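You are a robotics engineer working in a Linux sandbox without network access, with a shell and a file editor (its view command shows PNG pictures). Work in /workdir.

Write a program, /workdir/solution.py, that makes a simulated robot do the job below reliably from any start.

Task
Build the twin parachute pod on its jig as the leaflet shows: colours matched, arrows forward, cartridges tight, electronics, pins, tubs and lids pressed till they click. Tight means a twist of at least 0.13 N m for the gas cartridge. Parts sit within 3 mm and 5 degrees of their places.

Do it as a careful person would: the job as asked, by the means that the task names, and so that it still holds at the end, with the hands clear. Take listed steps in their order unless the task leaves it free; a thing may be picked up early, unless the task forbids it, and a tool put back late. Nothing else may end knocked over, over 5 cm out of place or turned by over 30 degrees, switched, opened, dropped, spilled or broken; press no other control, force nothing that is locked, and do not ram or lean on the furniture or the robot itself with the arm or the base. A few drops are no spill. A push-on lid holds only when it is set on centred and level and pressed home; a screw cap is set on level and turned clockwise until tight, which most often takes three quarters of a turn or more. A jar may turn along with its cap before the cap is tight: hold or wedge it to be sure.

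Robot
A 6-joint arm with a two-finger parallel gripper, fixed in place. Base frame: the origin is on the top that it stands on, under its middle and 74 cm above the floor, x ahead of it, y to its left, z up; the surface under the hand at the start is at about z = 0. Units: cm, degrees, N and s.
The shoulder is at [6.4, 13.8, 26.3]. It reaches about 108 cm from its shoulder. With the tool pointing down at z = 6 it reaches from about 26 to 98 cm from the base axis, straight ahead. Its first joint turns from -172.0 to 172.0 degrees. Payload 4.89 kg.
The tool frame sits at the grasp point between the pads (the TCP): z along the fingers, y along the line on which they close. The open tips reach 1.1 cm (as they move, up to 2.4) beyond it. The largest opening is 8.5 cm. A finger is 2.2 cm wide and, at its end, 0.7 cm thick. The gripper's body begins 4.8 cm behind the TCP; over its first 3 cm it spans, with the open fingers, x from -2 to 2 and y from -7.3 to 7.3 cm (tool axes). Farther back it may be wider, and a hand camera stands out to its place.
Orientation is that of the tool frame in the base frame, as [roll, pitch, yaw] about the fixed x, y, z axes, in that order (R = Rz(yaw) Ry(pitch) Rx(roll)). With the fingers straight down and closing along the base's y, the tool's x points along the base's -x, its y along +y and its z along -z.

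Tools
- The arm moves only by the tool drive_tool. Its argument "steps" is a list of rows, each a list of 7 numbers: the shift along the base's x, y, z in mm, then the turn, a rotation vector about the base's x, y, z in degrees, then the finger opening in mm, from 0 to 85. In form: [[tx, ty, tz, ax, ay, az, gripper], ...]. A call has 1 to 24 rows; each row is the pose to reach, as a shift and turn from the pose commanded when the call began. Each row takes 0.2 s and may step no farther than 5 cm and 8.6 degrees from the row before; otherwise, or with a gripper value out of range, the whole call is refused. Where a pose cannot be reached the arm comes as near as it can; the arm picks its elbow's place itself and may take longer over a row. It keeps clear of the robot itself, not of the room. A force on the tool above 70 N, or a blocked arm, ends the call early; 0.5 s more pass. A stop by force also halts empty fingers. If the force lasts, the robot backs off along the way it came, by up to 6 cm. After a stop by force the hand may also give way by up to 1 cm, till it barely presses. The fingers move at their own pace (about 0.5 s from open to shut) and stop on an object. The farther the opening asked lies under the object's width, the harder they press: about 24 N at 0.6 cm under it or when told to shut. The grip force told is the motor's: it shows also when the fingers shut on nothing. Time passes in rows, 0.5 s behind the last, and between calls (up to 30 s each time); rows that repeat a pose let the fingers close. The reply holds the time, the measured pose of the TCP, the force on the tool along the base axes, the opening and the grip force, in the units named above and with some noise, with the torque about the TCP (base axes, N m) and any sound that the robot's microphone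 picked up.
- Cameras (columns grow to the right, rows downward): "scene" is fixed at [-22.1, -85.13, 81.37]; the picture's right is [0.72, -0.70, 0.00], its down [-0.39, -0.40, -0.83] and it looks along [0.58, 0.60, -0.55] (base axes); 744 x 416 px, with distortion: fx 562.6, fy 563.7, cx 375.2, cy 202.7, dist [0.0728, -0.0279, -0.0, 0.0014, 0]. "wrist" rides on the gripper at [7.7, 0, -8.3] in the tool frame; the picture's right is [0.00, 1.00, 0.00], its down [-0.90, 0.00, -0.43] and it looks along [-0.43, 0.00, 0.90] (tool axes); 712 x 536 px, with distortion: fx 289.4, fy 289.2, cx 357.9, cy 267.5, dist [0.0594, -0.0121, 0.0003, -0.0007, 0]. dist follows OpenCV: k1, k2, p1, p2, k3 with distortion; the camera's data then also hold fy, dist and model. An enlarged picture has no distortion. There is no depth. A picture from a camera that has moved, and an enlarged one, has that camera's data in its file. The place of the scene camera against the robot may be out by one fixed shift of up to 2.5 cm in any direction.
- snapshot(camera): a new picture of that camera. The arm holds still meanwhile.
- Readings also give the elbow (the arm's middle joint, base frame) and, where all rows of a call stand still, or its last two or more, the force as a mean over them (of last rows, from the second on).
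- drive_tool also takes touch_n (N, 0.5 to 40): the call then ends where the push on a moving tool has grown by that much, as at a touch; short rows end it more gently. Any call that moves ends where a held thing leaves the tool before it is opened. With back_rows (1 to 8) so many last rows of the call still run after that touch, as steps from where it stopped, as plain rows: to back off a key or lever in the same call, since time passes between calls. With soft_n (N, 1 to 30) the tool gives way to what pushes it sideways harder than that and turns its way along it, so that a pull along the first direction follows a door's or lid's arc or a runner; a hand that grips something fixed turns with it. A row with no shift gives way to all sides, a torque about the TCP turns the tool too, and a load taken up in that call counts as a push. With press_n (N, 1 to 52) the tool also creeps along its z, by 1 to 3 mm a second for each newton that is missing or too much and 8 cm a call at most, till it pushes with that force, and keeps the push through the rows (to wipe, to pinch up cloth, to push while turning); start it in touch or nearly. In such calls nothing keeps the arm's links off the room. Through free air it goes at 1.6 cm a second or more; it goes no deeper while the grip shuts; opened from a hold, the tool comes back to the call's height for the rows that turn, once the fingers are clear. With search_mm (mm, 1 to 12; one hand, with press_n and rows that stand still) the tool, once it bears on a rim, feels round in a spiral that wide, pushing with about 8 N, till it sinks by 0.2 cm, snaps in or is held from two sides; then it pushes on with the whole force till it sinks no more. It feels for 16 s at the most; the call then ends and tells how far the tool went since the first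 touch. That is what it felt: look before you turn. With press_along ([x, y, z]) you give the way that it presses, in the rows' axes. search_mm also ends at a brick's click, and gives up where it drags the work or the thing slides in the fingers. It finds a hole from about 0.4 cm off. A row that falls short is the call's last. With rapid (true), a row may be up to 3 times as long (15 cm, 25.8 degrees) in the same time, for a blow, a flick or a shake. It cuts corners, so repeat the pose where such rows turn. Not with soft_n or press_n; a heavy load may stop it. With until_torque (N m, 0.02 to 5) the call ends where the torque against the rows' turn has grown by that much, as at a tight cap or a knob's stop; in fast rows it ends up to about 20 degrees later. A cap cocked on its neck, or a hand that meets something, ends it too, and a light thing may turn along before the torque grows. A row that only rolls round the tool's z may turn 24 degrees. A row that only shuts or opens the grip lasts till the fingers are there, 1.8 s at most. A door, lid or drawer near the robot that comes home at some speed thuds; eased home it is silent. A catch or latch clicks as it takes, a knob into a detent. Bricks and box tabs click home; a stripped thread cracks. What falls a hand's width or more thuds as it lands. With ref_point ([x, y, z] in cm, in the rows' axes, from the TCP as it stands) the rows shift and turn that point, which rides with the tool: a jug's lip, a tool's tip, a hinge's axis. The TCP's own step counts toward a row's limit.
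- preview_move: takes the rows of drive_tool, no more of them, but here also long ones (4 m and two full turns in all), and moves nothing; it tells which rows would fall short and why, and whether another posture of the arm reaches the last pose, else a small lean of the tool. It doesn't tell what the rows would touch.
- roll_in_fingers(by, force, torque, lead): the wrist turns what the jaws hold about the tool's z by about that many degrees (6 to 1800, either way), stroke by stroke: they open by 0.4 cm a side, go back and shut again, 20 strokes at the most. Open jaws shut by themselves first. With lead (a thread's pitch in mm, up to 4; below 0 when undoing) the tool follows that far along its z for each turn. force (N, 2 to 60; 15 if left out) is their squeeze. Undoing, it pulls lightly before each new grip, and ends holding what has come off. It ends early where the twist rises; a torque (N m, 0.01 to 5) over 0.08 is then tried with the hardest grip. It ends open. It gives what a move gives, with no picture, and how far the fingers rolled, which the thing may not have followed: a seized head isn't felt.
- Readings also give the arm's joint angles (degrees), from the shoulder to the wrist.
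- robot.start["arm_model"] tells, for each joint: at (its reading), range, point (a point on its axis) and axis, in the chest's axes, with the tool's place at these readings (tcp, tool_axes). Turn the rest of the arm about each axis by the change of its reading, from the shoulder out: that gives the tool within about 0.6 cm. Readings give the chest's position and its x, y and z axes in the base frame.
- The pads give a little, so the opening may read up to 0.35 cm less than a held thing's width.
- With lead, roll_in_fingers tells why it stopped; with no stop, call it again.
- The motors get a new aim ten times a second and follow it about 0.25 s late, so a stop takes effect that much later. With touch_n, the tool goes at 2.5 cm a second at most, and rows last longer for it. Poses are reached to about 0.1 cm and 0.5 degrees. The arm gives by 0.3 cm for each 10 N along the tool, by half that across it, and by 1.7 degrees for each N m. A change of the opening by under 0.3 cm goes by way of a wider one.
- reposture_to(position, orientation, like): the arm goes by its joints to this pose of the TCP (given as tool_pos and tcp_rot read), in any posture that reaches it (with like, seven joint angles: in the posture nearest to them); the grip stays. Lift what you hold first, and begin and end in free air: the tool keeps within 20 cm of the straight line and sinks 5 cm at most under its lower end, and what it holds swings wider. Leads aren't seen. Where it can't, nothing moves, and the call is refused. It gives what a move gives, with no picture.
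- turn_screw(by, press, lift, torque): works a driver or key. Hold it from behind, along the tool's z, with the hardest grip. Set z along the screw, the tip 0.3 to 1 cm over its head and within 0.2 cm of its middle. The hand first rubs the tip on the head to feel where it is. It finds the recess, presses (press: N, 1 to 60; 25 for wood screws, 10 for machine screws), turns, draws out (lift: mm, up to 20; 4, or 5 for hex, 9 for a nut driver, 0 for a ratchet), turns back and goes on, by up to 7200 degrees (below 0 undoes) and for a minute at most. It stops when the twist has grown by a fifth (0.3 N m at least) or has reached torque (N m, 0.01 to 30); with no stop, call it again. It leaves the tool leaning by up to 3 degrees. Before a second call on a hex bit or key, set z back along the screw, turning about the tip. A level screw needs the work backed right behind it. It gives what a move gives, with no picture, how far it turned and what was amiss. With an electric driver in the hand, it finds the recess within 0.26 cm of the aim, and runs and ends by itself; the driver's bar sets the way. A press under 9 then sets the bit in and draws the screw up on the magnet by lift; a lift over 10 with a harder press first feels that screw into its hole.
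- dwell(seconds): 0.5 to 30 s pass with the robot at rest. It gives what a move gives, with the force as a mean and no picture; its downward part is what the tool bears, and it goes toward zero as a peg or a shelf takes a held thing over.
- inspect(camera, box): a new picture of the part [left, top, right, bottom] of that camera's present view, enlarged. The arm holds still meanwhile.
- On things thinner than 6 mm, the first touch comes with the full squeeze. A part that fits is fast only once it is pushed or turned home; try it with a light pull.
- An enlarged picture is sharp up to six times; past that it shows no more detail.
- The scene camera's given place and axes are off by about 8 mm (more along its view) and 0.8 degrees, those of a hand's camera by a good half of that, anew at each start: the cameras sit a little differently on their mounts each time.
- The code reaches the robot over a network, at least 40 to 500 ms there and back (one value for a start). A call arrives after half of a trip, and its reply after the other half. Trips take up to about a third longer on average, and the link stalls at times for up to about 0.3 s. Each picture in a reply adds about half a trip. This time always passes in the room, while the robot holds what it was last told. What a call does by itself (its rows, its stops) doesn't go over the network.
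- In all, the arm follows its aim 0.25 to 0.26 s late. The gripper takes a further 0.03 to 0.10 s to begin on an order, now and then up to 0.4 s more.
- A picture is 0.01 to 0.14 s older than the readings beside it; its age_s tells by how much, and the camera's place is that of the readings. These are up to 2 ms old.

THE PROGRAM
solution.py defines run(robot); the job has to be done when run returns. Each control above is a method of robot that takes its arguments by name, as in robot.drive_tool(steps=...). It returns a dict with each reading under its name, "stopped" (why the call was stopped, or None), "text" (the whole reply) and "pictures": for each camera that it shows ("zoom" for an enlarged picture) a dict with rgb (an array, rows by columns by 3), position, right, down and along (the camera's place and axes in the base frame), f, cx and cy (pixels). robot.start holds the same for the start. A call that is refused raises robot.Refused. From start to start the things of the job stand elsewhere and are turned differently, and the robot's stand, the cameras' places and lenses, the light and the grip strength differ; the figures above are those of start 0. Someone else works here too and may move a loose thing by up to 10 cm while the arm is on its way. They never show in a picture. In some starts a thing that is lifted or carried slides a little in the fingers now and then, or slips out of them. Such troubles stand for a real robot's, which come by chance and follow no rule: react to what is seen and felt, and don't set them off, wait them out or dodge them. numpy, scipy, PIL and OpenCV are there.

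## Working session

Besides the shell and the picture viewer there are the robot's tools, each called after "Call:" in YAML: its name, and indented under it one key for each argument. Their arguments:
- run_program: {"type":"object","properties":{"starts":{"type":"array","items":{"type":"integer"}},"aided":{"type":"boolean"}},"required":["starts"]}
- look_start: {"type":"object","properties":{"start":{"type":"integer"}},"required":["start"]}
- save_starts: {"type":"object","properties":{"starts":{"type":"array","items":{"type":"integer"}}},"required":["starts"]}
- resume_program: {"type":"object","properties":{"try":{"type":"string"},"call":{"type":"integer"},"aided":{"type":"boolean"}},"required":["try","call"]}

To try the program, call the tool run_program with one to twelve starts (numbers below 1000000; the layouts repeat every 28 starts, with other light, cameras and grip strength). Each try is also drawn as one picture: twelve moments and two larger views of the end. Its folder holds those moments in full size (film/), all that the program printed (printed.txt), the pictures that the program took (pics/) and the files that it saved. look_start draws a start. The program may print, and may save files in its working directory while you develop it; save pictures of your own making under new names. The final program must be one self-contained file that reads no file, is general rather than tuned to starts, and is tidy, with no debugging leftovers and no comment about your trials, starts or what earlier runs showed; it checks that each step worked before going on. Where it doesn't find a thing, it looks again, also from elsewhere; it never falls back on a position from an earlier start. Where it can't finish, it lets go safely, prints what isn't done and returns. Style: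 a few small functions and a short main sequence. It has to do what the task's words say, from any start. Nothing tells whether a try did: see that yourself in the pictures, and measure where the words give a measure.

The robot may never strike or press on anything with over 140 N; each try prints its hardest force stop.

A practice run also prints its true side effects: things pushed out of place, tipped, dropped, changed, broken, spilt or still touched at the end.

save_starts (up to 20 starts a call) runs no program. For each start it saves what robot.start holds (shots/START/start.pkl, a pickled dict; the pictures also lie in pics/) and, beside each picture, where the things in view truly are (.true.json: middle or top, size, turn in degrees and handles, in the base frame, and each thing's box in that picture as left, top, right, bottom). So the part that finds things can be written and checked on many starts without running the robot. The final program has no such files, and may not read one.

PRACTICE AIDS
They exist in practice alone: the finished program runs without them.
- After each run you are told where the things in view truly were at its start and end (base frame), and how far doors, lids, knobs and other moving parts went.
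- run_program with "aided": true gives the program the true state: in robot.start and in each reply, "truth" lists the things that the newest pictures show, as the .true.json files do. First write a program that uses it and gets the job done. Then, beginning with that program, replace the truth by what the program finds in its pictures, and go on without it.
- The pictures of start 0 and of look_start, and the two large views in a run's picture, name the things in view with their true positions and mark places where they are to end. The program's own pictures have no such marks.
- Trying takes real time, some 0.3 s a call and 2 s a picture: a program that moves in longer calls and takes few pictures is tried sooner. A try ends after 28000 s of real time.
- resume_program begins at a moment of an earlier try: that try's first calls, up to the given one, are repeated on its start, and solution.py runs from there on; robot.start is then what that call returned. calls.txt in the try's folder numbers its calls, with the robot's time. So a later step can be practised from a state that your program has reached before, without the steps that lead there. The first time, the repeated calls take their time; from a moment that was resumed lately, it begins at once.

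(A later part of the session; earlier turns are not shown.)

View /workdir/out/a.png

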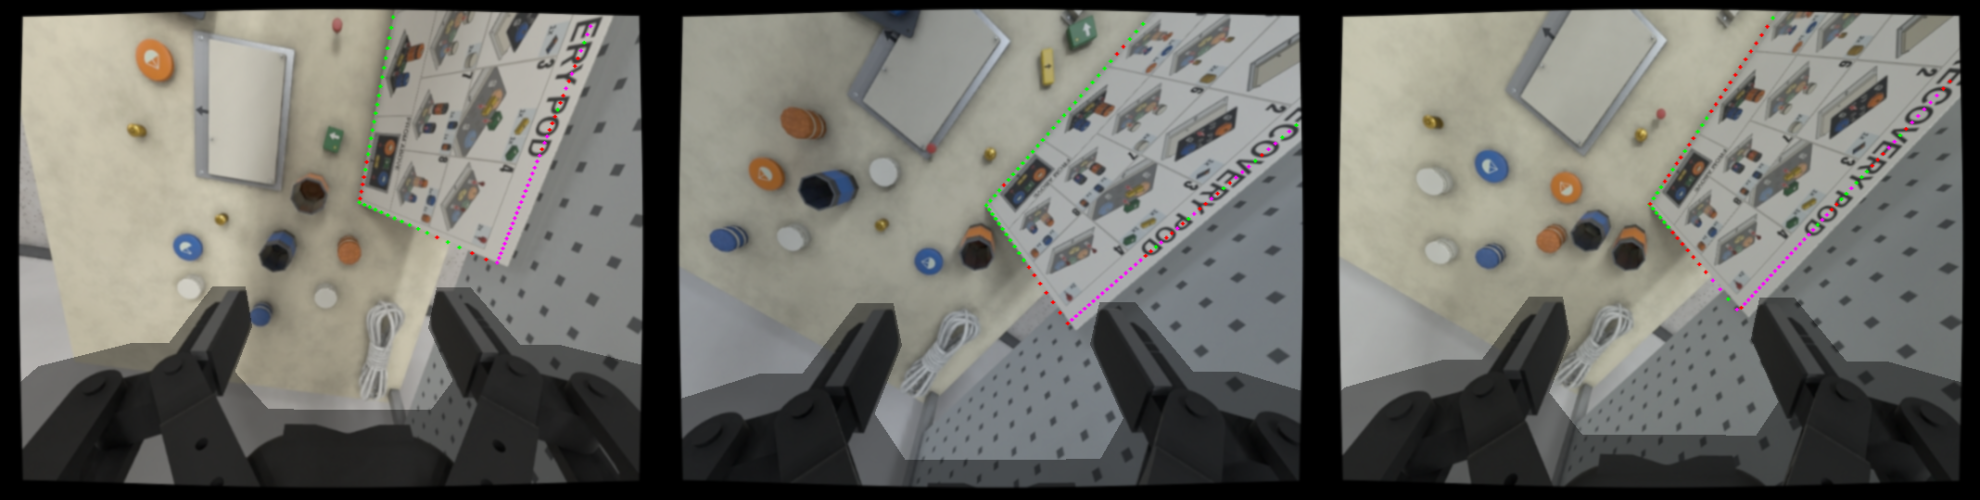

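```bash
cd /workdir && ls -la . src dev out runs | head -150 && cat src/a_geometry.py src/b_parts.py
```

```text
.:
total 44
drwxr-xr-x  9 agent agent 4096 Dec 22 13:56 .
drwxr-xr-x 22 root  root  4096 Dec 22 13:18 ..
drwxr-xr-x  2 agent agent 4096 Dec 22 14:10 dev
drwxr-xr-x  2 agent agent 4096 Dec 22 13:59 out
drwxr-xr-x  2 agent agent 4096 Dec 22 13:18 pics
drwxr-xr-x 27 agent agent 4096 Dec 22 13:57 runs
drwxr-xr-x 30 agent agent 4096 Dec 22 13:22 shots
-rw-r--r--  1 agent agent 4244 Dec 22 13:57 solution.py
drwxr-xr-x  2 agent agent 4096 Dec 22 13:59 src
drwxr-xr-x  3 agent agent 4096 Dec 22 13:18 start0

dev:
total 104
drwxr-xr-x 2 agent agent 4096 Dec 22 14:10 .
drwxr-xr-x 9 agent agent 4096 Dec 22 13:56 ..
-rw-r--r-- 1 agent agent 7464 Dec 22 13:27 ba.py
-rw-r--r-- 1 agent agent 2858 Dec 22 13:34 base.py
-rw-r--r-- 1 agent agent 1695 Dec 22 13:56 cls.py
-rw-r--r-- 1 agent agent 1975 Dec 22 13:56 col.py
-rw-r--r-- 1 agent agent 3524 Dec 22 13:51 core0.py
-rw-r--r-- 1 agent agent 2112 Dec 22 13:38 exp1.py
-rw-r--r-- 1 agent agent 2283 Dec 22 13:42 exp2.py
-rw-r--r-- 1 agent agent 3231 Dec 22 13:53 exp3.py
-rw-r--r-- 1 agent agent  720 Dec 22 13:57 exp4.py
-rw-r--r-- 1 agent agent 1631 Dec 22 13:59 lib.py
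-rw-r--r-- 1 agent agent  873 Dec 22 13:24 mont.py
-rw-r--r-- 1 agent agent 1090 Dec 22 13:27 ortho.py
-rw-r--r-- 1 agent agent 1076 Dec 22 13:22 survey.py
-rw-r--r-- 1 agent agent  661 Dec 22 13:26 t1.py
-rw-r--r-- 1 agent agent 1677 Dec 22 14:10 t10.py
-rw-r--r-- 1 agent agent  754 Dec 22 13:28 t2.py
-rw-r--r-- 1 agent agent 3281 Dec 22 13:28 t3.py
-rw-r--r-- 1 agent agent 1096 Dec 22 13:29 t4.py
-rw-r--r-- 1 agent agent 2172 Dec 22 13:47 t5.py
-rw-r--r-- 1 agent agent  746 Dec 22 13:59 t6.py
-rw-r--r-- 1 agent agent 1965 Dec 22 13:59 t7.py
-rw-r--r-- 1 agent agent  506 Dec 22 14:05 t8.py
-rw-r--r-- 1 agent agent 1124 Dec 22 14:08 t9.py

out:
total 19772
drwxr-xr-x 2 agent agent    4096 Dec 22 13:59 .
drwxr-xr-x 9 agent agent    4096 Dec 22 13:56 ..
-rw-r--r-- 1 agent agent    1396 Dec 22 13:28 X.pkl
-rw-r--r-- 1 agent agent 1020324 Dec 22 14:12 a.png
-rw-r--r-- 1 agent agent 2583346 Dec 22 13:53 b.png
-rw-r--r-- 1 agent agent    5946 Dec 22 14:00 cal.pkl
-rw-r--r-- 1 agent agent    1653 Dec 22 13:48 jigs.pkl
-rw-r--r-- 1 agent agent 2512765 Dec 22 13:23 leaf.png
-rw-r--r-- 1 agent agent 1113608 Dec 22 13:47 m.png
-rw-r--r-- 1 agent agent 2785251 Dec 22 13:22 scenes0.png
-rw-r--r-- 1 agent agent 2805481 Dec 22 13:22 scenes1.png
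-rw-r--r-- 1 agent agent 2758712 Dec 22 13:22 scenes2.png
-rw-r--r-- 1 agent agent 2672711 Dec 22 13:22 scenes3.png
-rw-r--r-- 1 agent agent 1903154 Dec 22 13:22 scenes4.png
-rw-r--r-- 1 agent agent   37753 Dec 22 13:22 survey.txt
-rw-r--r-- 1 agent agent    9797 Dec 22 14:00 t7.txt

runs:
total 108
drwxr-xr-x 27 agent agent 4096 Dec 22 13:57 .
drwxr-xr-x  9 agent agent 4096 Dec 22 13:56 ..
drwxr-xr-x  3 agent agent 4096 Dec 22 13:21 002_start1
drwxr-xr-x  4 agent agent 4096 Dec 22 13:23 004_start0
drwxr-xr-x  4 agent agent 4096 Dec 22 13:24 005_start10
drwxr-xr-x  4 agent agent 4096 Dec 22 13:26 006_start10
drwxr-xr-x  4 agent agent 4096 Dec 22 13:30 007_start10
drwxr-xr-x  4 agent agent 4096 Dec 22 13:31 008_start10
drwxr-xr-x  4 agent agent 4096 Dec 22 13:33 009_start10
drwxr-xr-x  4 agent agent 4096 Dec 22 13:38 010_start10
drwxr-xr-x  4 agent agent 4096 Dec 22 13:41 011_start10
drwxr-xr-x  4 agent agent 4096 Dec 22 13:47 012_start10
drwxr-xr-x  4 agent agent 4096 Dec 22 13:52 013_start28
drwxr-xr-x  4 agent agent 4096 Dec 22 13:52 013_start29
drwxr-xr-x  4 agent agent 4096 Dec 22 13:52 013_start46
drwxr-xr-x  4 agent agent 4096 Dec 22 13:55 014_start56
drwxr-xr-x  4 agent agent 4096 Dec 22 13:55 014_start57
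drwxr-xr-x  4 agent agent 4096 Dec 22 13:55 014_start58
drwxr-xr-x  4 agent agent 4096 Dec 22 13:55 014_start60
drwxr-xr-x  4 agent agent 4096 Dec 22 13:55 014_start61
drwxr-xr-x  4 agent agent 4096 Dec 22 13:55 014_start62
drwxr-xr-x  4 agent agent 4096 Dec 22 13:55 014_start63
drwxr-xr-x  4 agent agent 4096 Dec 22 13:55 014_start64
drwxr-xr-x  4 agent agent 4096 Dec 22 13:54 014_start65
drwxr-xr-x  4 agent agent 4096 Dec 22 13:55 014_start66
drwxr-xr-x  4 agent agent 4096 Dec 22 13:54 014_start67
drwxr-xr-x  4 agent agent 4096 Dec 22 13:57 015_start29

src:
total 32
drwxr-xr-x 2 agent agent  4096 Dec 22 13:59 .
drwxr-xr-x 9 agent agent  4096 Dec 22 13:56 ..
-rw-r--r-- 1 agent agent  1524 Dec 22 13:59 a_geometry.py
-rw-r--r-- 1 agent agent  6277 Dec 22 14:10 b_parts.py
-rw-r--r-- 1 agent agent 11548 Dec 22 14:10 c_vision.py
"""Builds the twin parachute pod on its jig. Lengths are cm, angles degrees, poses 4 x 4 matrices."""
from dataclasses import dataclass, field
from functools import lru_cache
from itertools import product

import cv2
import numpy as np
from numpy.linalg import inv, norm
from scipy.optimize import least_squares
from scipy.spatial import ConvexHull
from scipy.spatial.transform import Rotation


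# ---------------------------------------------------------------- geometry

UP = np.array([0., 0., 1.])


def pose(place=(0, 0, 0), turn=(0, 0, 0)):
    frame = np.eye(4)
    frame[:3, :3] = cv2.Rodrigues(np.radians(np.asarray(turn, float)))[0]
    frame[:3, 3] = place
    return frame


def shift(x=0., y=0., z=0.):
    return pose((x, y, z))


def spin(x=0., y=0., z=0.):
    return pose(turn=(x, y, z))


def apply(frame, points):
    return np.asarray(points) @ frame[:3, :3].T + frame[:3, 3]


def between(a, b):
    """The shift and the turn, in base axes, that lead from pose a to pose b."""
    return b[:3, 3] - a[:3, 3], Rotation.from_matrix(b[:3, :3] @ a[:3, :3].T).as_rotvec(degrees=True)


def heading(vector):
    return np.degrees(np.arctan2(vector[1], vector[0]))


def wrap(angle):
    return (angle + 180) % 360 - 180


def swing(a, b):
    """The smallest turn that takes direction a to direction b."""
    axis = np.cross(a, b)
    return axis / (norm(axis) + 1e-12) * np.degrees(np.arctan2(norm(axis), np.dot(a, b)))


def ramp(value, zero, one):
    return np.clip((value - zero) / (one - zero), 0, 1)


# ---------------------------------------------------------------- the things of the job

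def slab(width, depth, corner, low, high, bevel=0., at=(0, 0)):
    """Points that span a block with rounded corners and edges."""
    angles = np.radians(np.add.outer([0, 90, 180, 270], np.linspace(0, 90, 13))).ravel()
    middles = np.repeat([[1, 1], [-1, 1], [-1, -1], [1, -1]], 13, 0) * [width / 2 - corner, depth / 2 - corner] + at
    arc = np.linspace(0, np.pi / 2, 4 if bevel else 1)
    levels = {(corner - inset, z) for inset, rise in zip(bevel * (1 - np.cos(arc)), bevel * (1 - np.sin(arc)))
              for z in (low + rise, high - rise)}
    return np.vstack([np.c_[middles + radius * np.c_[np.cos(angles), np.sin(angles)], np.full(52, z)]
                      for radius, z in levels])


def drum(radius, low, high, bevel=0., at=(0, 0)):
    return slab(2 * radius, 2 * radius, radius, low, high, bevel, at)


def octagon(apothem, low, high, at=(0, 0)):
    corners = apothem / np.cos(np.pi / 8) * np.exp(1j * np.pi / 8 * np.arange(1, 16, 2)) + complex(*at)
    return np.array([[c.real, c.imag, z] for c in corners for z in (low, high)])


def arrow(x, tail, neck, tip, shaft, head, z):
    """The seven corners of a printed arrow, in their order."""
    outline = [(-shaft, tail), (-shaft, neck), (-head, neck), (0, tip), (head, neck), (shaft, neck), (shaft, tail)]
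    return np.array([[x + dx, y, z] for dx, y in outline])


@dataclass(eq=False)
class Kind:
    """A sort of thing, in its own frame: the origin at its foot, z up, its front toward -y."""
    name: str
    colours: tuple          # the colours along its outline
    pieces: list            # (colour, points) of its convex pieces; without a colour only their edges are used
    repeat: float = 360     # it looks the same after this turn; 0 if it is round
    width: float = 0        # across the faces that are gripped
    tips: float = 0         # the height of the fingertips when it is gripped
    entry: float = 0        # how far over its seat it begins to engage
    press: float = 0        # the force that seats it

    def __post_init__(self):
        self.points = np.vstack([points for _, points in self.pieces])
        self.height = self.points[:, 2].max()
        self.radius = norm(self.points[:, :2], axis=1).max()
        self.middle = UP * self.height / 2
        self.size = norm(self.points - self.middle, axis=1).max()


PEGS = [(-10.2, 5.7), (10.2, 5.7), (4.5, -5.6)]
BAYS = {'orange': (-6.5, 2.5), 'blue': (6.5, 2.5)}
SOCKETS = [(-7, -4.2), (7, -4.2)]
VENTS = [(.4 * np.cos(a), .4 * np.sin(a)) for a in np.arange(6) * np.pi / 3]
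CANOPY = np.array([[1.31 * np.cos(a), .085 + 1.31 * np.sin(a), 1.69] for a in np.linspace(0, np.pi, 25)])


def tub(colour, height):
    return Kind(colour + ' tub', (colour, 'dark'),
                [('dark', octagon(2.9, 0, 2.45)), (colour, octagon(2.92, 2.45, height - 2.03)),
                 ('dark', octagon(2.9, height - 2.03, height)), (None, octagon(2.6, height, height))],
                repeat=45, width=5.84, tips=height - 3.5, entry=3.8, press=25)


def parachute(colour, height):
    return Kind(colour + ' parachute', (colour,), [(colour, drum(2.35, 0, height, .2))],
                repeat=0, width=4.75, tips=height - 1.3, entry=height + .8)


def lid(colour):
    return Kind(colour + ' lid', (colour,),
                [(colour, drum(2.5, 0, .6)), (colour, drum(3, .6, 1.62, .2)), ('white', CANOPY)],
                width=5.95, tips=.7, entry=.6, press=25)


JIG = Kind('jig', ('white',),
           [('steel', slab(24, 17, .12, 0, .6, .1, (0, -1))), ('dark', arrow(0, -6.4, -8.03, -9.2, .31, .85, .62)),
            ('pale', slab(21.6, 12.6, .15, .6, 2, .1))] + [(None, drum(.2, 2, 2.75, .1, at)) for at in PEGS])
LEAFLET = Kind('leaflet', ('white',),
               [('white', np.array([[x, y, z] for x in (-21, 21) for y, z in ((-9.6, 0), (3.8, 26.5), (9.6, 0))]))])
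MUG = Kind('mug', ('green',), [('green', drum(3.9, 0, 9.5)), ('dark', drum(3.6, 9.5, 9.5))], repeat=0)
PLATE = Kind('plate', ('dark', 'orange', 'blue'),
             [('dark', slab(22, 13, .6, .03, .03))] + [(None, drum(.23, .04, .04, at=at)) for at in PEGS]
             + [(c, np.r_[octagon(2.555, .03, .8, at), octagon(2.355, 1, 1, at)]) for c, at in BAYS.items()]
             + [(None, drum(.3, 1.83, 1.83, at=at)) for at in BAYS.values()]
             + [(None, drum(r, z, z, at=at)) for at in SOCKETS for r, z in ((.89, 1.62), (.34, 1.63))],
             width=4.66, tips=.12, entry=.75, press=8)
BATTERY = Kind('battery', ('yellow',),
               [('yellow', slab(5, 1.8, .25, 0, 1.7, .25)), ('dark', arrow(0, .6, 0, -.6, .156, .43, 1.72))],
               width=1.8, tips=.8, entry=.7, press=20)
TRIGGER = Kind('trigger unit', ('green',),
               [('green', slab(4, 3, .2, 0, 1.9, .2)), ('white', arrow(-.65, .9, 0, -.9, .235, .65, 1.92))],
               width=3, tips=.8, entry=.7, press=20)
PIN = Kind('safety pin', ('red',),
           [('white', drum(.2, 0, 1.4, .1)), ('red', drum(.4, 1.4, 2.45, .05)), ('red', drum(.8, 2.45, 3.6, .15))],
           repeat=0, width=1.6, tips=2.2, entry=1.4, press=18)
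CARTRIDGE = Kind('gas cartridge', ('yellow',),
                 [('yellow', np.r_[drum(1.1, 0, 2.1, .1), drum(.8, 2.1, 2.4, .1)])]
                 + [('dark', drum(.116, 2.41, 2.41, at=at)) for at in VENTS],
                 repeat=60, width=2.16, tips=.7, entry=.8, press=6)
PISTON = Kind('piston', ('white',), [('pale', drum(2.47, 0, 2.8, .15))],
              repeat=0, width=4.91, tips=1, entry=2.4, press=6)
TUBS = {'orange': tub('orange', 10), 'blue': tub('blue', 8.4)}
PARACHUTES = {'orange': parachute('orange', 5.4), 'blue': parachute('blue', 3.8)}
LIDS = {colour: lid(colour) for colour in BAYS}

# The leaflet's steps: each part with its seat in the plate's frame.
STEPS = ([(PLATE, (0, 0, 0)), (BATTERY, (0, -4, 0)), (TRIGGER, (0, 2.8, 0))]
         + [(PIN, (*at, .2)) for at in SOCKETS]
         + [(kind, (*at, 1)) for kind in (CARTRIDGE, PISTON) for at in BAYS.values()]
         + [(TUBS[colour], (*at, 0)) for colour, at in BAYS.items()]
         + [(PARACHUTES[colour], (*at, 3.8)) for colour, at in BAYS.items()]
         + [(LIDS[colour], (*at, TUBS[colour].height - .6)) for colour, at in BAYS.items()])
```

```bash
cd /workdir && cat src/c_vision.py
```

```text
# ---------------------------------------------------------------- seeing

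MOUNT = shift(7.7, 0, -8.3) @ spin(y=-25.5) @ spin(z=90)


def fingertip(opening):
    """How far the fingertips reach beyond the TCP."""
    return np.sqrt(32.66 - (opening / 2 - .59) ** 2) - 3.31


def hand_outline(opening):
    """Convex pieces in the tool frame that cover the gripper in a picture."""
    gap, tip = opening / 2, fingertip(opening)
    pad = [(1.15, gap - .05, gap + 1.4, tip + .05), (1.15, gap - .05, gap + 1.5, tip - 3.8)]
    link = [(1.5, gap - .05, gap + 2.4, tip - 3.6), (2.1, gap - .3, gap + 3.6, tip - 5), (2.4, .3, 7.4, -6.5)]
    palm = [(1.6, 0, 2.6, -4.7), (2.4, 0, 4, -6.5)]
    return [np.array([[s * x, side * y, z] for x, *ys, z in piece for y in ys for s in (-1, 1)])
            for piece in (pad, link, palm) for side in (-1, 1)]


def chroma(rgb):
    red, green, blue = np.log(rgb + 8).transpose(2, 0, 1)
    return red - green, (red + green) / 2 - blue, np.maximum(np.maximum(red, green), blue)


def table_tint(picture):
    """The table's colour, which all others are measured against: the warmest of the large pale areas."""
    redness, warmth, light = chroma(cv2.GaussianBlur(picture['rgb'][:300].astype(np.float32), (0, 0), 2))
    pale = (light > np.percentile(light, 30)) & (np.hypot(redness, warmth) < .45)
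    table = pale & (abs(warmth - np.percentile(warmth[pale], 90)) < .05)
    return np.median(redness[table]), np.median(warmth[table])


def classify(rgb, tint):
    """For each colour, how much each pixel belongs to it."""
    redness, warmth, light = chroma(rgb)
    redness, warmth = redness - tint[0], warmth - tint[1]
    hue, strength = heading((redness, warmth)), np.hypot(redness, warmth)
    bare = (strength < .04) & (light > 4.2)
    light = light - (np.percentile(light[bare], 75) if bare.mean() > .02 else 5)
    maps = {name: ramp(abs(wrap(hue - middle)), spread + 5, spread) * ramp(strength, weak, weak + .2)
            for name, middle, spread, weak in [('red', 20, 15, .25), ('orange', 55, 11, .25), ('yellow', 82, 10, .15),
                                               ('green', 183, 20, .15), ('blue', 243, 15, .5)]}
    grey = 1 - np.max(list(maps.values()), 0)
    white = grey * ramp(warmth, -.035, -.07) * ramp(light, -.9, -.6)
    steel = ramp(warmth, -.14, -.2)
    table = ramp(strength, .08, .05) * ramp(light, -1.3, -1)
    dark = np.maximum(grey * (1 - table) * ramp(light, -.35, -.65), ramp(light, -1, -1.3))
    return dict(maps, white=white, steel=white * steel, pale=white * (1 - steel), dark=dark, table=table)


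class View:
    """A picture of the hand camera, with the tool's pose at that moment."""

    def __init__(self, picture, tool, opening, mount, tint):
        self.tool, self.camera = tool, tool @ mount
        self.focal = np.array([picture['f'], picture.get('fy', picture['f'])])
        self.centre = np.array([picture['cx'], picture['cy']])
        rgb = picture['rgb'].astype(np.float32)
        self.open = np.ones(rgb.shape[:2], np.float32)
        if 'dist' in picture:
            lens = np.r_[np.c_[np.diag(self.focal), self.centre], [UP]]
            rgb, self.open = (cv2.undistort(image, lens, np.array(picture['dist'], float)) for image in (rgb, self.open))
        self.rgb = cv2.GaussianBlur(rgb, (0, 0), .9)
        for piece in hand_outline(opening):
            cv2.fillConvexPoly(self.open, cv2.convexHull(self.pixels(apply(tool, piece)).astype(np.int32)), 0)
        self.maps = {name: image * self.open for name, image in classify(self.rgb, tint).items()}

    def pixels(self, points, camera=None):
        seen = apply(inv(self.camera if camera is None else camera), points)
        return self.centre + self.focal * seen[..., :2] / np.maximum(seen[..., 2:], .5)


def sample(image, pixels):
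    return cv2.remap(image, pixels.astype(np.float32), None, cv2.INTER_LINEAR)


def level_grid(centre, reach, cell):
    steps = cell * np.arange(-round(reach / cell), round(reach / cell) + 1)
    return np.stack(np.broadcast_arrays(steps, steps[:, None], 0), -1) + centre


def contours(kind, place, view):
    """The colour and the contour points of each piece as the view sees it, the nearest piece last."""
    eye = apply(inv(place), view.camera[:3, 3])
    for colour, points in sorted(kind.pieces, key=lambda piece: -abs(piece[1][:, 2].mean() - eye[2])):
        if len(points) != 7:
            pixels = view.pixels(apply(place, points)).astype(np.float32)
            points = points[cv2.convexHull(pixels, clockwise=True, returnPoints=False)[:, 0]]
        yield colour, points


def stencils(kind, place, view, cell, half):
    """Where the view would show each colour of the thing, and a rim around it, in the level plane through it."""
    eye, middle = view.camera[:3, 3], apply(place, kind.middle)
    names = list({colour for colour, _ in kind.pieces if colour})
    labels = np.zeros((2 * half + 1,) * 2, np.uint8)
    for colour, points in contours(kind, place, view):
        rays = apply(place, points) - eye
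        flat = (eye + rays * (middle[2] - eye[2]) / rays[:, 2:] - middle)[:, :2] / cell + half
        if colour:
            cv2.fillPoly(labels, [np.int32(flat * 16)], names.index(colour) + 1, shift=4)
    rim = (cv2.dilate(labels, cv2.getStructuringElement(cv2.MORPH_ELLIPSE, (9, 9))) > 0) & (labels == 0)
    return {name: np.float32(labels == k + 1) for k, name in enumerate(names) if (labels == k + 1).any()}, np.float32(rim)


def match(kind, views, places, reach):
    """Slides each of these poses, which share their middle, over the pictures: (score, pose) of each, best first."""
    cell, half = kind.size / 22, 36
    grid = level_grid(apply(places[0], kind.middle), half * cell + reach, cell)
    totals = [0] * len(places)
    for view in views:
        pixels = view.pixels(grid)
        maps = {name: sample(image, pixels) for name, image in view.maps.items()}
        around = 1 - np.minimum(1, sum(maps[name] for name in kind.colours) + .3 * (1 - sample(view.open, pixels)))
        for k, place in enumerate(places):
            inside, rim = stencils(kind, place, view, cell, half)
            agree = sum(cv2.matchTemplate(maps[name], mask, cv2.TM_CCORR) / mask.sum() ** .4 for name, mask in inside.items())
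            agree /= sum(mask.sum() ** .6 for mask in inside.values())
            totals[k] += agree * cv2.matchTemplate(around, rim, cv2.TM_CCORR) / (rim.sum() + 1) / len(views)
    found = []
    for total, place in zip(totals, places):
        _, score, _, at = cv2.minMaxLoc(total)
        found.append((score, shift(*(np.array(at) - len(total) // 2) * cell) @ place))
    return sorted(found, key=lambda entry: -entry[0])


def spots(kind, views, centre, reach, count):
    """Where the views agree on a patch of this kind's colour and size."""
    cell = min(1, kind.radius / 3)
    grid = level_grid([*centre[:2], centre[2] + .6 * kind.height], reach + 2 * kind.radius, cell)
    votes, seen = 0, .3
    for view in views:
        pixels = view.pixels(grid)
        weight = np.float32((view.camera[2, 3] / norm(grid - view.camera[:3, 3], axis=2)) ** 4)
        votes += weight * sample(view.maps[kind.colours[0]], pixels)
        seen += weight * sample(view.open, pixels)
    near, far = (cv2.GaussianBlur(votes / seen, (0, 0), scale * kind.radius / cell) for scale in (.5, 1.1))
    response = near - far
    peaks = (response == cv2.dilate(response, np.ones((7, 7)))) & (response > .02)
    peaks &= abs(grid[..., :2] - centre[:2]).max(2) <= reach
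    return grid[peaks][np.argsort(-response[peaks])[:count], :2]


def edge_points(kind, place, view, reach):
    """Points on the thing's visible contours, with the normal there and the picture's edge along it."""
    covered = cv2.dilate(np.pad(np.uint8(view.open[1:-1, 1:-1] < 1), 1, constant_values=1), np.ones((9, 9)))
    offsets = np.arange(-reach - 3, reach + 3.1, .5)
    rows = [np.zeros((0, 8))]
    for colour, corners in list(contours(kind, place, view))[::-1]:
        ring = np.r_[corners, corners[:1]]
        outline = view.pixels(apply(place, ring))
        sides = np.diff(outline, axis=0)
        ends = np.r_[0, np.cumsum(norm(sides, axis=1) + 1e-9)]
        along = np.arange(1e-3, ends[-1], max(2, np.sqrt(ends[-1]) / 4))
        points = np.array([np.interp(along, ends, ring[:, axis]) for axis in range(3)]).T
        normals = (sides[:, ::-1] * [-1, 1] / np.diff(ends)[:, None])[np.searchsorted(ends, along) - 1]
        pixels = view.pixels(apply(place, points))
        column, row = np.clip(pixels, 0, np.array(covered.shape[::-1]) - 1).astype(int).T
        points, normals, pixels = (a[covered[row, column] == 0] for a in (points, normals, pixels))
        cv2.fillPoly(covered, [np.int32(outline)], 1)
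        cv2.polylines(covered, [np.int32(outline)], True, 1, 3)
        if len(points):
            lines = pixels[:, None] + offsets[:, None] * normals[:, None]
            offset, strength = strongest_edge(view, colour, lines)
            rows.append(np.c_[points, normals, lines[:, 0] + offset[:, None] * normals, strength])
    return np.vstack(rows)


def strongest_edge(view, colour, lines):
    """Along each line of half-pixel steps: where, in pixels, the colour ends, and how sharply."""
    values = sample(view.rgb, lines)
    slope = norm(values[:, 7:-3] - values[:, 3:-7], axis=2)
    merit = slope[:, 1:-1] * (slope[:, 1:-1] >= slope[:, :-2]) * (slope[:, 1:-1] > slope[:, 2:])
    if colour:
        inside = sample(view.maps[colour], lines)
        merit *= .2 + np.clip(inside[:, :-12] - inside[:, 12:], -.2, 1)
    line, best = np.arange(len(lines)), merit.argmax(1)
    before, top, after = (slope[line, best + k] for k in range(3))
    return (best + 6 + np.clip((before - after) / (before - 2 * top + after - 1e-6) / 2, -1, 1)) / 2, merit[line, best]


def fit(kind, place, views, doubt, reach=.5, calibrate=False):
    """Draws a pose onto the edges in the views. doubt: how far it may be off along and about the base axes.

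    Gives the share of the contours that lie on edges, the pose and, if asked for, the error of the camera's mount."""
    middle = apply(place, kind.middle)
    doubt = np.r_[doubt, [.3, .3, .3, .5, .5, .5] * calibrate]

    def poses(x):
        x = x * doubt
        return pose(middle + x[:3], x[3:6]) @ pose(-middle) @ place, pose(x[6:9], x[9:]) if calibrate else np.eye(4)

    def misses(x):
        moved, error = poses(x)
        return np.concatenate([((view.pixels(apply(moved, e[:, :3]), camera @ error) - e[:, 5:7]) * e[:, 3:5]).sum(1)
                               for view, camera, e in zip(views, cameras, edges)])

    x, cameras = np.zeros(len(doubt)), [view.camera for view in views]
    scale = np.mean([view.focal[0] / norm(view.camera[:3, 3] - middle) for view in views])
    for span in np.geomspace(max(reach * scale, 3), 2.5, 5):
        found = [edge_points(kind, poses(x)[0], view, span) for view in views]
        edges = [e[e[:, 7] > 1.5] for e in found]
        noise = max(.5, span / 4)
        for _ in range(5):
            miss = misses(x)
            slopes = np.array([misses(x + step) - miss for step in 1e-3 * np.eye(len(x))]) * 1e3
            weighted = slopes / (noise ** 2 + miss ** 2) / 10
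            x = x - np.linalg.solve(weighted @ slopes.T + np.eye(len(x)), weighted @ miss + x)
        for view, camera in zip(views, cameras):
            view.camera = camera @ poses(x)[1]
    support = (abs(misses(x)) < max(1, .04 * scale)).sum() / (sum(map(len, found)) + 1)
    return (support, *poses(x))
```

```bash
cd /workdir && cat dev/lib.py dev/core0.py dev/t10.py dev/exp3.py dev/mont.py
```

```text
import pickle,glob,sys,time,os
sys.path.insert(0,'/workdir/dev')
from mont import mont
for f in sorted(glob.glob('/workdir/src/[a-z]_*.py')): exec(compile(open(f).read(),f,'exec'))
np.set_printoptions(precision=2,suppress=True,linewidth=220)
KIND={'carrier plate':PLATE,'white piston':PISTON,'green trigger unit':TRIGGER,'yellow backup battery':BATTERY,'gas cartridge':CARTRIDGE,'red safety pin':PIN,'leaflet':LEAFLET,'mug':MUG,'jig':JIG}
for c in BAYS: KIND.update({c+' tub':TUBS[c],c+' lid':LIDS[c],c+' packed parachute':PARACHUTES[c]})
def truepose(o): return pose([*o['centre'][:2],o['foot_top_z'][0]],[0,0,o['yaw']])
def draw(kind,place,view,im=None,reach=3):
    if im is None: im=(255*(view.rgb[...,::-1].clip(0,255)/255)**.7*(.6+.4*view.open[...,None])).astype(np.uint8).copy()
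    e=edge_points(kind,place,view,reach);p=view.pixels(apply(place,e[:,:3]))
    for a,b in zip(p,e): cv2.circle(im,tuple(np.int32(a*8)),12,(255,0,255) if b[7]<1.5 else (0,255,0) if norm(a-b[5:7])<1 else (0,0,255),-1,cv2.LINE_AA,3)
    return im
def crop(im,kind,place,view,m=1.35):
    p=view.pixels(apply(place,kind.points));c=(p.max(0)+p.min(0))/2;h=int(np.clip(np.ptp(p,axis=0).max()*m,20,900));return cv2.getRectSubPix(im,(h,h),tuple(map(float,c)))
def show(T): return '%s yaw %.1f tilt %s'%(T[:3,3],heading(T[:3,0]),swing(UP,T[:3,2])[:2].round(1))
FILES=sorted(glob.glob('/workdir/runs/014_*/views.pkl'))
def load(f):
    D=pickle.load(open(f,'rb'));D['tint']=table_tint(D['views'][0]['pic']);D['mount']=MOUNT
    D['get']=lambda *n:[View(v['pic'],v['tool'],v['width'],D['mount'],D['tint']) for v in D['views'] if v['name'] in n];return D
import cv2, pickle
import numpy as np
from numpy.linalg import inv, norm
from scipy.spatial.transform import Rotation as Rot

UP = np.array([0., 0, 1])
def pose(place=(0, 0, 0), turn=(0, 0, 0)):
    T = np.eye(4)
    T[:3, :3] = Rot.from_rotvec(turn, degrees=True).as_matrix()
    T[:3, 3] = place
    return T
def shift(x=0., y=0., z=0.): return pose((x, y, z))
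def spin(x=0., y=0., z=0.): return pose(turn=(x, y, z))
def carry(T, points): return np.asarray(points) @ T[:3, :3].T + T[:3, 3]
def between(A, B):
    return B[:3, 3] - A[:3, 3], Rot.from_matrix(B[:3, :3] @ A[:3, :3].T).as_rotvec(degrees=True)
def heading(v): return np.degrees(np.arctan2(v[1], v[0]))
def wrap(a): return (a + 180) % 360 - 180
def swing(a, b):
    axis = np.cross(a, b)
    return axis / (norm(axis) + 1e-12) * np.degrees(np.arctan2(norm(axis), np.dot(a, b)))

SHOULDER = np.array([6., 0, 26.3])
DOWN = spin(y=180)
MOUNT = shift(7.7, 0, -8.3) @ spin(y=-25.5) @ spin(z=90)
def posture(T):
    wrist = carry(T, [0, 0, -24.2])
    out = wrist - SHOULDER
    j1 = np.arctan2(out[1], out[0]) - np.arcsin(min(1, 13.4 / norm(out[:2])))
    left = np.array([-np.sin(j1), np.cos(j1), 0])
    link = np.cross(T[:3, 2], left); link /= norm(link)
    end = wrist - 10 * link - 13.4 * left
    roll = np.degrees(np.arctan2(link @ T[:3, 1], -link @ T[:3, 0]))
    return norm(end - SHOULDER), roll
def polar(T):
    out = T[:3, 3] - SHOULDER
    local = spin(z=-heading(out)) @ T
    lean = swing(-UP, local[:3, 2])
    twist = heading(-(pose(turn=-lean) @ local)[:3, 0])
    roll = posture(T)[1]
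    return np.array([norm(out[:2]), heading(out), out[2], lean[0], lean[1], wrap(twist + roll) - roll])
def unpolar(q):
    return pose(SHOULDER, UP * q[1]) @ pose((q[0], 0, q[2]), (q[3], q[4], 0)) @ spin(z=q[5]) @ DOWN
class Arm:
    def __init__(s, robot):
        s.robot = robot; s.opening = 8.5; s.note(robot.start); s.out=[]
    def note(s, r):
        s.reply = r
        s.tool = pose(r['tool_pos'], Rot.from_euler('xyz', r['tcp_rot'], degrees=True).as_rotvec(degrees=True))
        if r['stopped'] or 'short' in r['text']: print(r['text'],file=LOG)
        return r
    def follow(s, poses, **kw):
        for i in range(0, len(poses), 24):
            rows = [[*(10 * d), *r, 10 * s.opening] for d, r in (between(s.tool, T) for T in poses[i:i + 24])]
            s.note(s.robot.drive_tool(steps=np.array(rows).tolist(), **kw))
    def travel(s, goal):
        a, b = polar(s.tool), polar(goal)
        d = abs(b - a)
        n = int(max(norm([d[0], np.radians(d[1]) * max(a[0], b[0]), d[2]]) / 4.5, (norm(d[3:5]) + abs((b-a)[1] + (b-a)[5]) + .5 * d[1]) / 8)) + 1
        s.follow([unpolar(a + (b - a) * k / n) for k in range(1, n + 1)] + [goal] * 3)
        print('travel',np.round(between(s.tool,goal),2).tolist(),np.round(posture(s.tool),1),s.reply['joint angles'],file=LOG)
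    def pic(s,name,box=None):
        r=s.robot.inspect(camera='wrist',box=[int(b) for b in box]) if box is not None else s.robot.snapshot(camera='wrist')
        s.out.append(dict(name=name,pic=list(r['pictures'].values())[0],tool=s.tool,width=s.reply['gripper_width'],truth=r.get('truth')))
        return s.out[-1]
def aim(target, height):
    out = np.array([*target[:2], 0]) - SHOULDER
    radius = np.clip(norm(out[:2]), 42, 68)
    pitch = np.degrees(np.arctan2(radius - norm(out[:2]), height))
    return pose(SHOULDER, UP * heading(out)) @ pose((radius, 0, height - SHOULDER[2]), (0, pitch + 5, 0)) @ DOWN @ shift(-7.7, 0, 8.3)
LOG=open('log.txt','w',buffering=1)
exec(open('dev/lib.py').read())
import collections
def best_views(views,kind,at,n=3):
    P=kind.points[::7]*1.2+[*at[:2],0]
    return sorted(views,key=lambda v:norm(v.camera[:3,3]-P.mean(0))*(2-sample(v.open,v.pixels(P)[None]).mean())**4)[:n]
def upright(kind,at,step=15): return [pose([*at,0],UP*y) for y in np.arange(0,kind.repeat or 1,step)]
cal=pickle.load(open('out/cal.pkl','rb'));R=collections.defaultdict(list);ims=[]
for f in FILES:
    D=load(f);t=time.time();D['mount']=cal[f]['mount'];J=cal[f]['jig'];V=D['get']('wide')
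    if '67' in f: J=D['jig']
    J[2,3]=0
    r=match(LEAFLET,V,[J@pose((0,30,0),UP*y) for y in range(-24,25,4)],25)[0];s,L,_=fit(LEAFLET,r[1],V,[3,3,.01,.01,.01,5],2.5)
    print(f[-12:-10],round(r[0],2),round(s,2),show(r[1]),show(L),[(o['centre'],o['yaw']) for o in D['truth'] if o['name']=='leaflet'][:1]);ims.append(draw(LEAFLET,L,V[2]))
    for name,k in KIND.items():
        if k in(JIG,LEAFLET): continue
        T=[o for o in D['truth'] if o['name']==name];res=[]
        for s in spots(k,V,J[:3,3],60,8):
            W=best_views(V,k,s);a,P=match(k,W,upright(k,s),k.radius*.7+1.5)[0]
            if a>.25: b,P,_=fit(k,P,W,[1,1,1.5,6,6,10] if k is PLATE else [1,1,.15,.1,.1,10],2 if k is PLATE else .5);res.append((a*(.3+.7*b),P))
        res.sort(key=lambda e:-e[0])
        d=[min([norm(P[:2,3]-o['centre'][:2]) for o in T]+[99]) for _,P in res]
        tr=['%02d'%(100*s) for (s,_),x in zip(res,d) if x<1.5]
        R[k.name].append(' '.join(tr+['--']*(len(T)-len(tr)))+'/'+(['%02d'%(100*s) for (s,_),x in zip(res,d) if x>=1.5]+['  '])[0])
for k,v in R.items(): print('%-17s'%k,' | '.join(v))
mont(ims[:3],3,(660,500),'out/a.png')
def proj(p,P):
    q=(P-p['position'])@np.c_[p['right'],p['down'],p['along']];xy=q[...,:2]/np.maximum(q[...,2:],.1);r=np.minimum((xy**2).sum(-1,keepdims=True),3)
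    k=p.get('dist',[0,0]);return xy*(1+k[0]*r+k[1]*r*r)*[p['f'],p.get('fy',p['f'])]+[p['cx'],p['cy']]
def rect(w,h,cy,z,n=8):
    t=np.linspace(-1,1,n+2)[1:-1];o=t*0+1
    return np.c_[np.r_[t,t,-o,o]*w,np.r_[-o,o,t,t]*h+cy,[z]*4*n]
def findjig(p,C):
    im=cv2.GaussianBlur(p['rgb'].astype(np.float32),(0,0),.7)+4;lim=[im.shape[1]-1,im.shape[0]-1]
    w=np.log((im[...,0]+im[...,1])/2/im[...,2])
    g=np.mgrid[-25:25,-25:25].reshape(2,-1).T;uv=proj(p,np.c_[g+C[:2],g[:,0]*0]).astype(int).clip(0,lim)
    w0=np.percentile(w[uv[:,1],uv[:,0]],65);st=np.clip((w0-w)/.2,0,1)
    steel=np.array([[x,y,.6] for x in np.linspace(-11,11,12) for y in(-7.5,-8.7)]+[[x,y,.6] for x in(-11.5,11.5) for y in np.linspace(-6,6,5)])
    other=np.vstack([rect(10,5.5,0,2),rect(13,9.5,-1,0)])
    best=(-9,)
    g=np.mgrid[-30:30:.5,-30:30:.5].reshape(2,-1).T+C[:2]
    for yaw in (-90,-45,0,45):
        R=spin(z=yaw)[:3,:3]
        f=lambda P:(lambda uv:st[uv[...,1],uv[...,0]].mean(1))(proj(p,np.c_[g,g[:,0]*0][:,None]+P@R.T).round().astype(int).clip(0,lim))
        sc=f(steel)-f(other);i=sc.argmax()
        if sc[i]>best[0]: best=(sc[i],g[i],yaw)
    print(best);return pose([*best[1],0],UP*best[2]),best[2]
def box(a,P,r):
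    q=carry(inv(a.tool@MOUNT),P);c=289.3*q[:2]/q[2]+[358,267.5];h=np.clip(289.3*r/q[2],45,260)*np.array([4/3,1])
    c=np.clip(c,h,[711,535]-h);return [*(c-h),*(c+h)]
def run(robot):
    a=Arm(robot);p=robot.start['pictures']['scene'];C=p['position']-p['along']*p['position'][2]/p['along'][2]
    a.travel(shift(z=36-a.tool[2,3])@a.tool)
    a.travel(aim(carry(pose([6,0,0],UP*heading(C-SHOULDER)),[54,0,0]),62))
    J,yaw=findjig(a.pic('first')['pic'],C)
    T={}
    for x,y in [(-28,-16),(-28,16),(2,16),(32,16),(32,-16),(2,-16)]:
        a.travel(aim(carry(J,[x,y,0]),54))
        a.pic('survey',[158,5,558,305]);T.update({(o['name'],*o['centre']):o for o in a.pic('wide')['truth'] if 'centre' in o})
    rng=np.random.default_rng(int(abs(C[0])*1000))
    for k,o in sorted(T.items(),key=lambda o:heading(np.array(o[0][1:])-SHOULDER))+[(('jig',*J[:3,3]),None)]:
        if k[0] in('leaflet','mug'): continue
        P=np.array(k[1:]);az=heading(P-SHOULDER);big=k[0] in('jig','carrier plate')
        for tw in ([-110,0,110] if big else [rng.uniform(-100,100)]):
            y=az+tw
            if not big and carry(inv(J),P)[1]>8: y=yaw+90
            for tilt in (0,-10,-20,-30,-40):
                G=pose([*P[:2],24 if big else 17+P[2]],UP*(y if tilt==0 else az))@spin(y=tilt)@DOWN
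                G[:2,3]-=G[:2,2]*15
                if posture(G)[0]<80.5 and abs(posture(G)[1])<170: break
            hi=lambda X:X@shift(z=-(30-X[2,3]))
            def inn(X):
                q=polar(X)
                while posture(unpolar(q))[0]>80.5: q[0]-=.5
                return unpolar(q)
            if not big or tw==-110:
                a.travel(inn(hi(a.tool)));a.travel(inn(hi(G)))
            a.travel(G)
            a.pic(k[0],box(a,P,14 if big else 7))['at']=P
    pickle.dump(dict(views=a.out,jig=J,truth=list(T.values())),open('views.pkl','wb'))
import cv2,sys,numpy as np,pickle
def mont(ims,cols=3,size=(600,450),out='out/m.png',labels=None):
    g=[]
    for i,im in enumerate(ims):
        k=min(size[0]/im.shape[1],size[1]/im.shape[0])
        im=cv2.resize(im,None,fx=k,fy=k,interpolation=cv2.INTER_AREA if k<1 else cv2.INTER_LINEAR)[:size[1],:size[0]]
        if im.ndim==2: im=cv2.cvtColor(im,cv2.COLOR_GRAY2BGR)
        c=np.zeros((size[1],size[0],3),np.uint8);c[:im.shape[0],:im.shape[1]]=im
        if labels: cv2.putText(c,str(labels[i]),(5,18),0,.55,(0,255,255),1,cv2.LINE_AA)
        g.append(c)
    while len(g)%cols: g.append(g[0]*0)
    cv2.imwrite(out,np.vstack([np.hstack(g[i:i+cols]) for i in range(0,len(g),cols)]))
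if __name__=='__main__':
    cols=int(sys.argv[1]);w=int(sys.argv[2])
    mont([cv2.imread(f) for f in sys.argv[3:]],cols,(w,w*3//4),labels=[f.split('/')[-1] for f in sys.argv[3:]])
```

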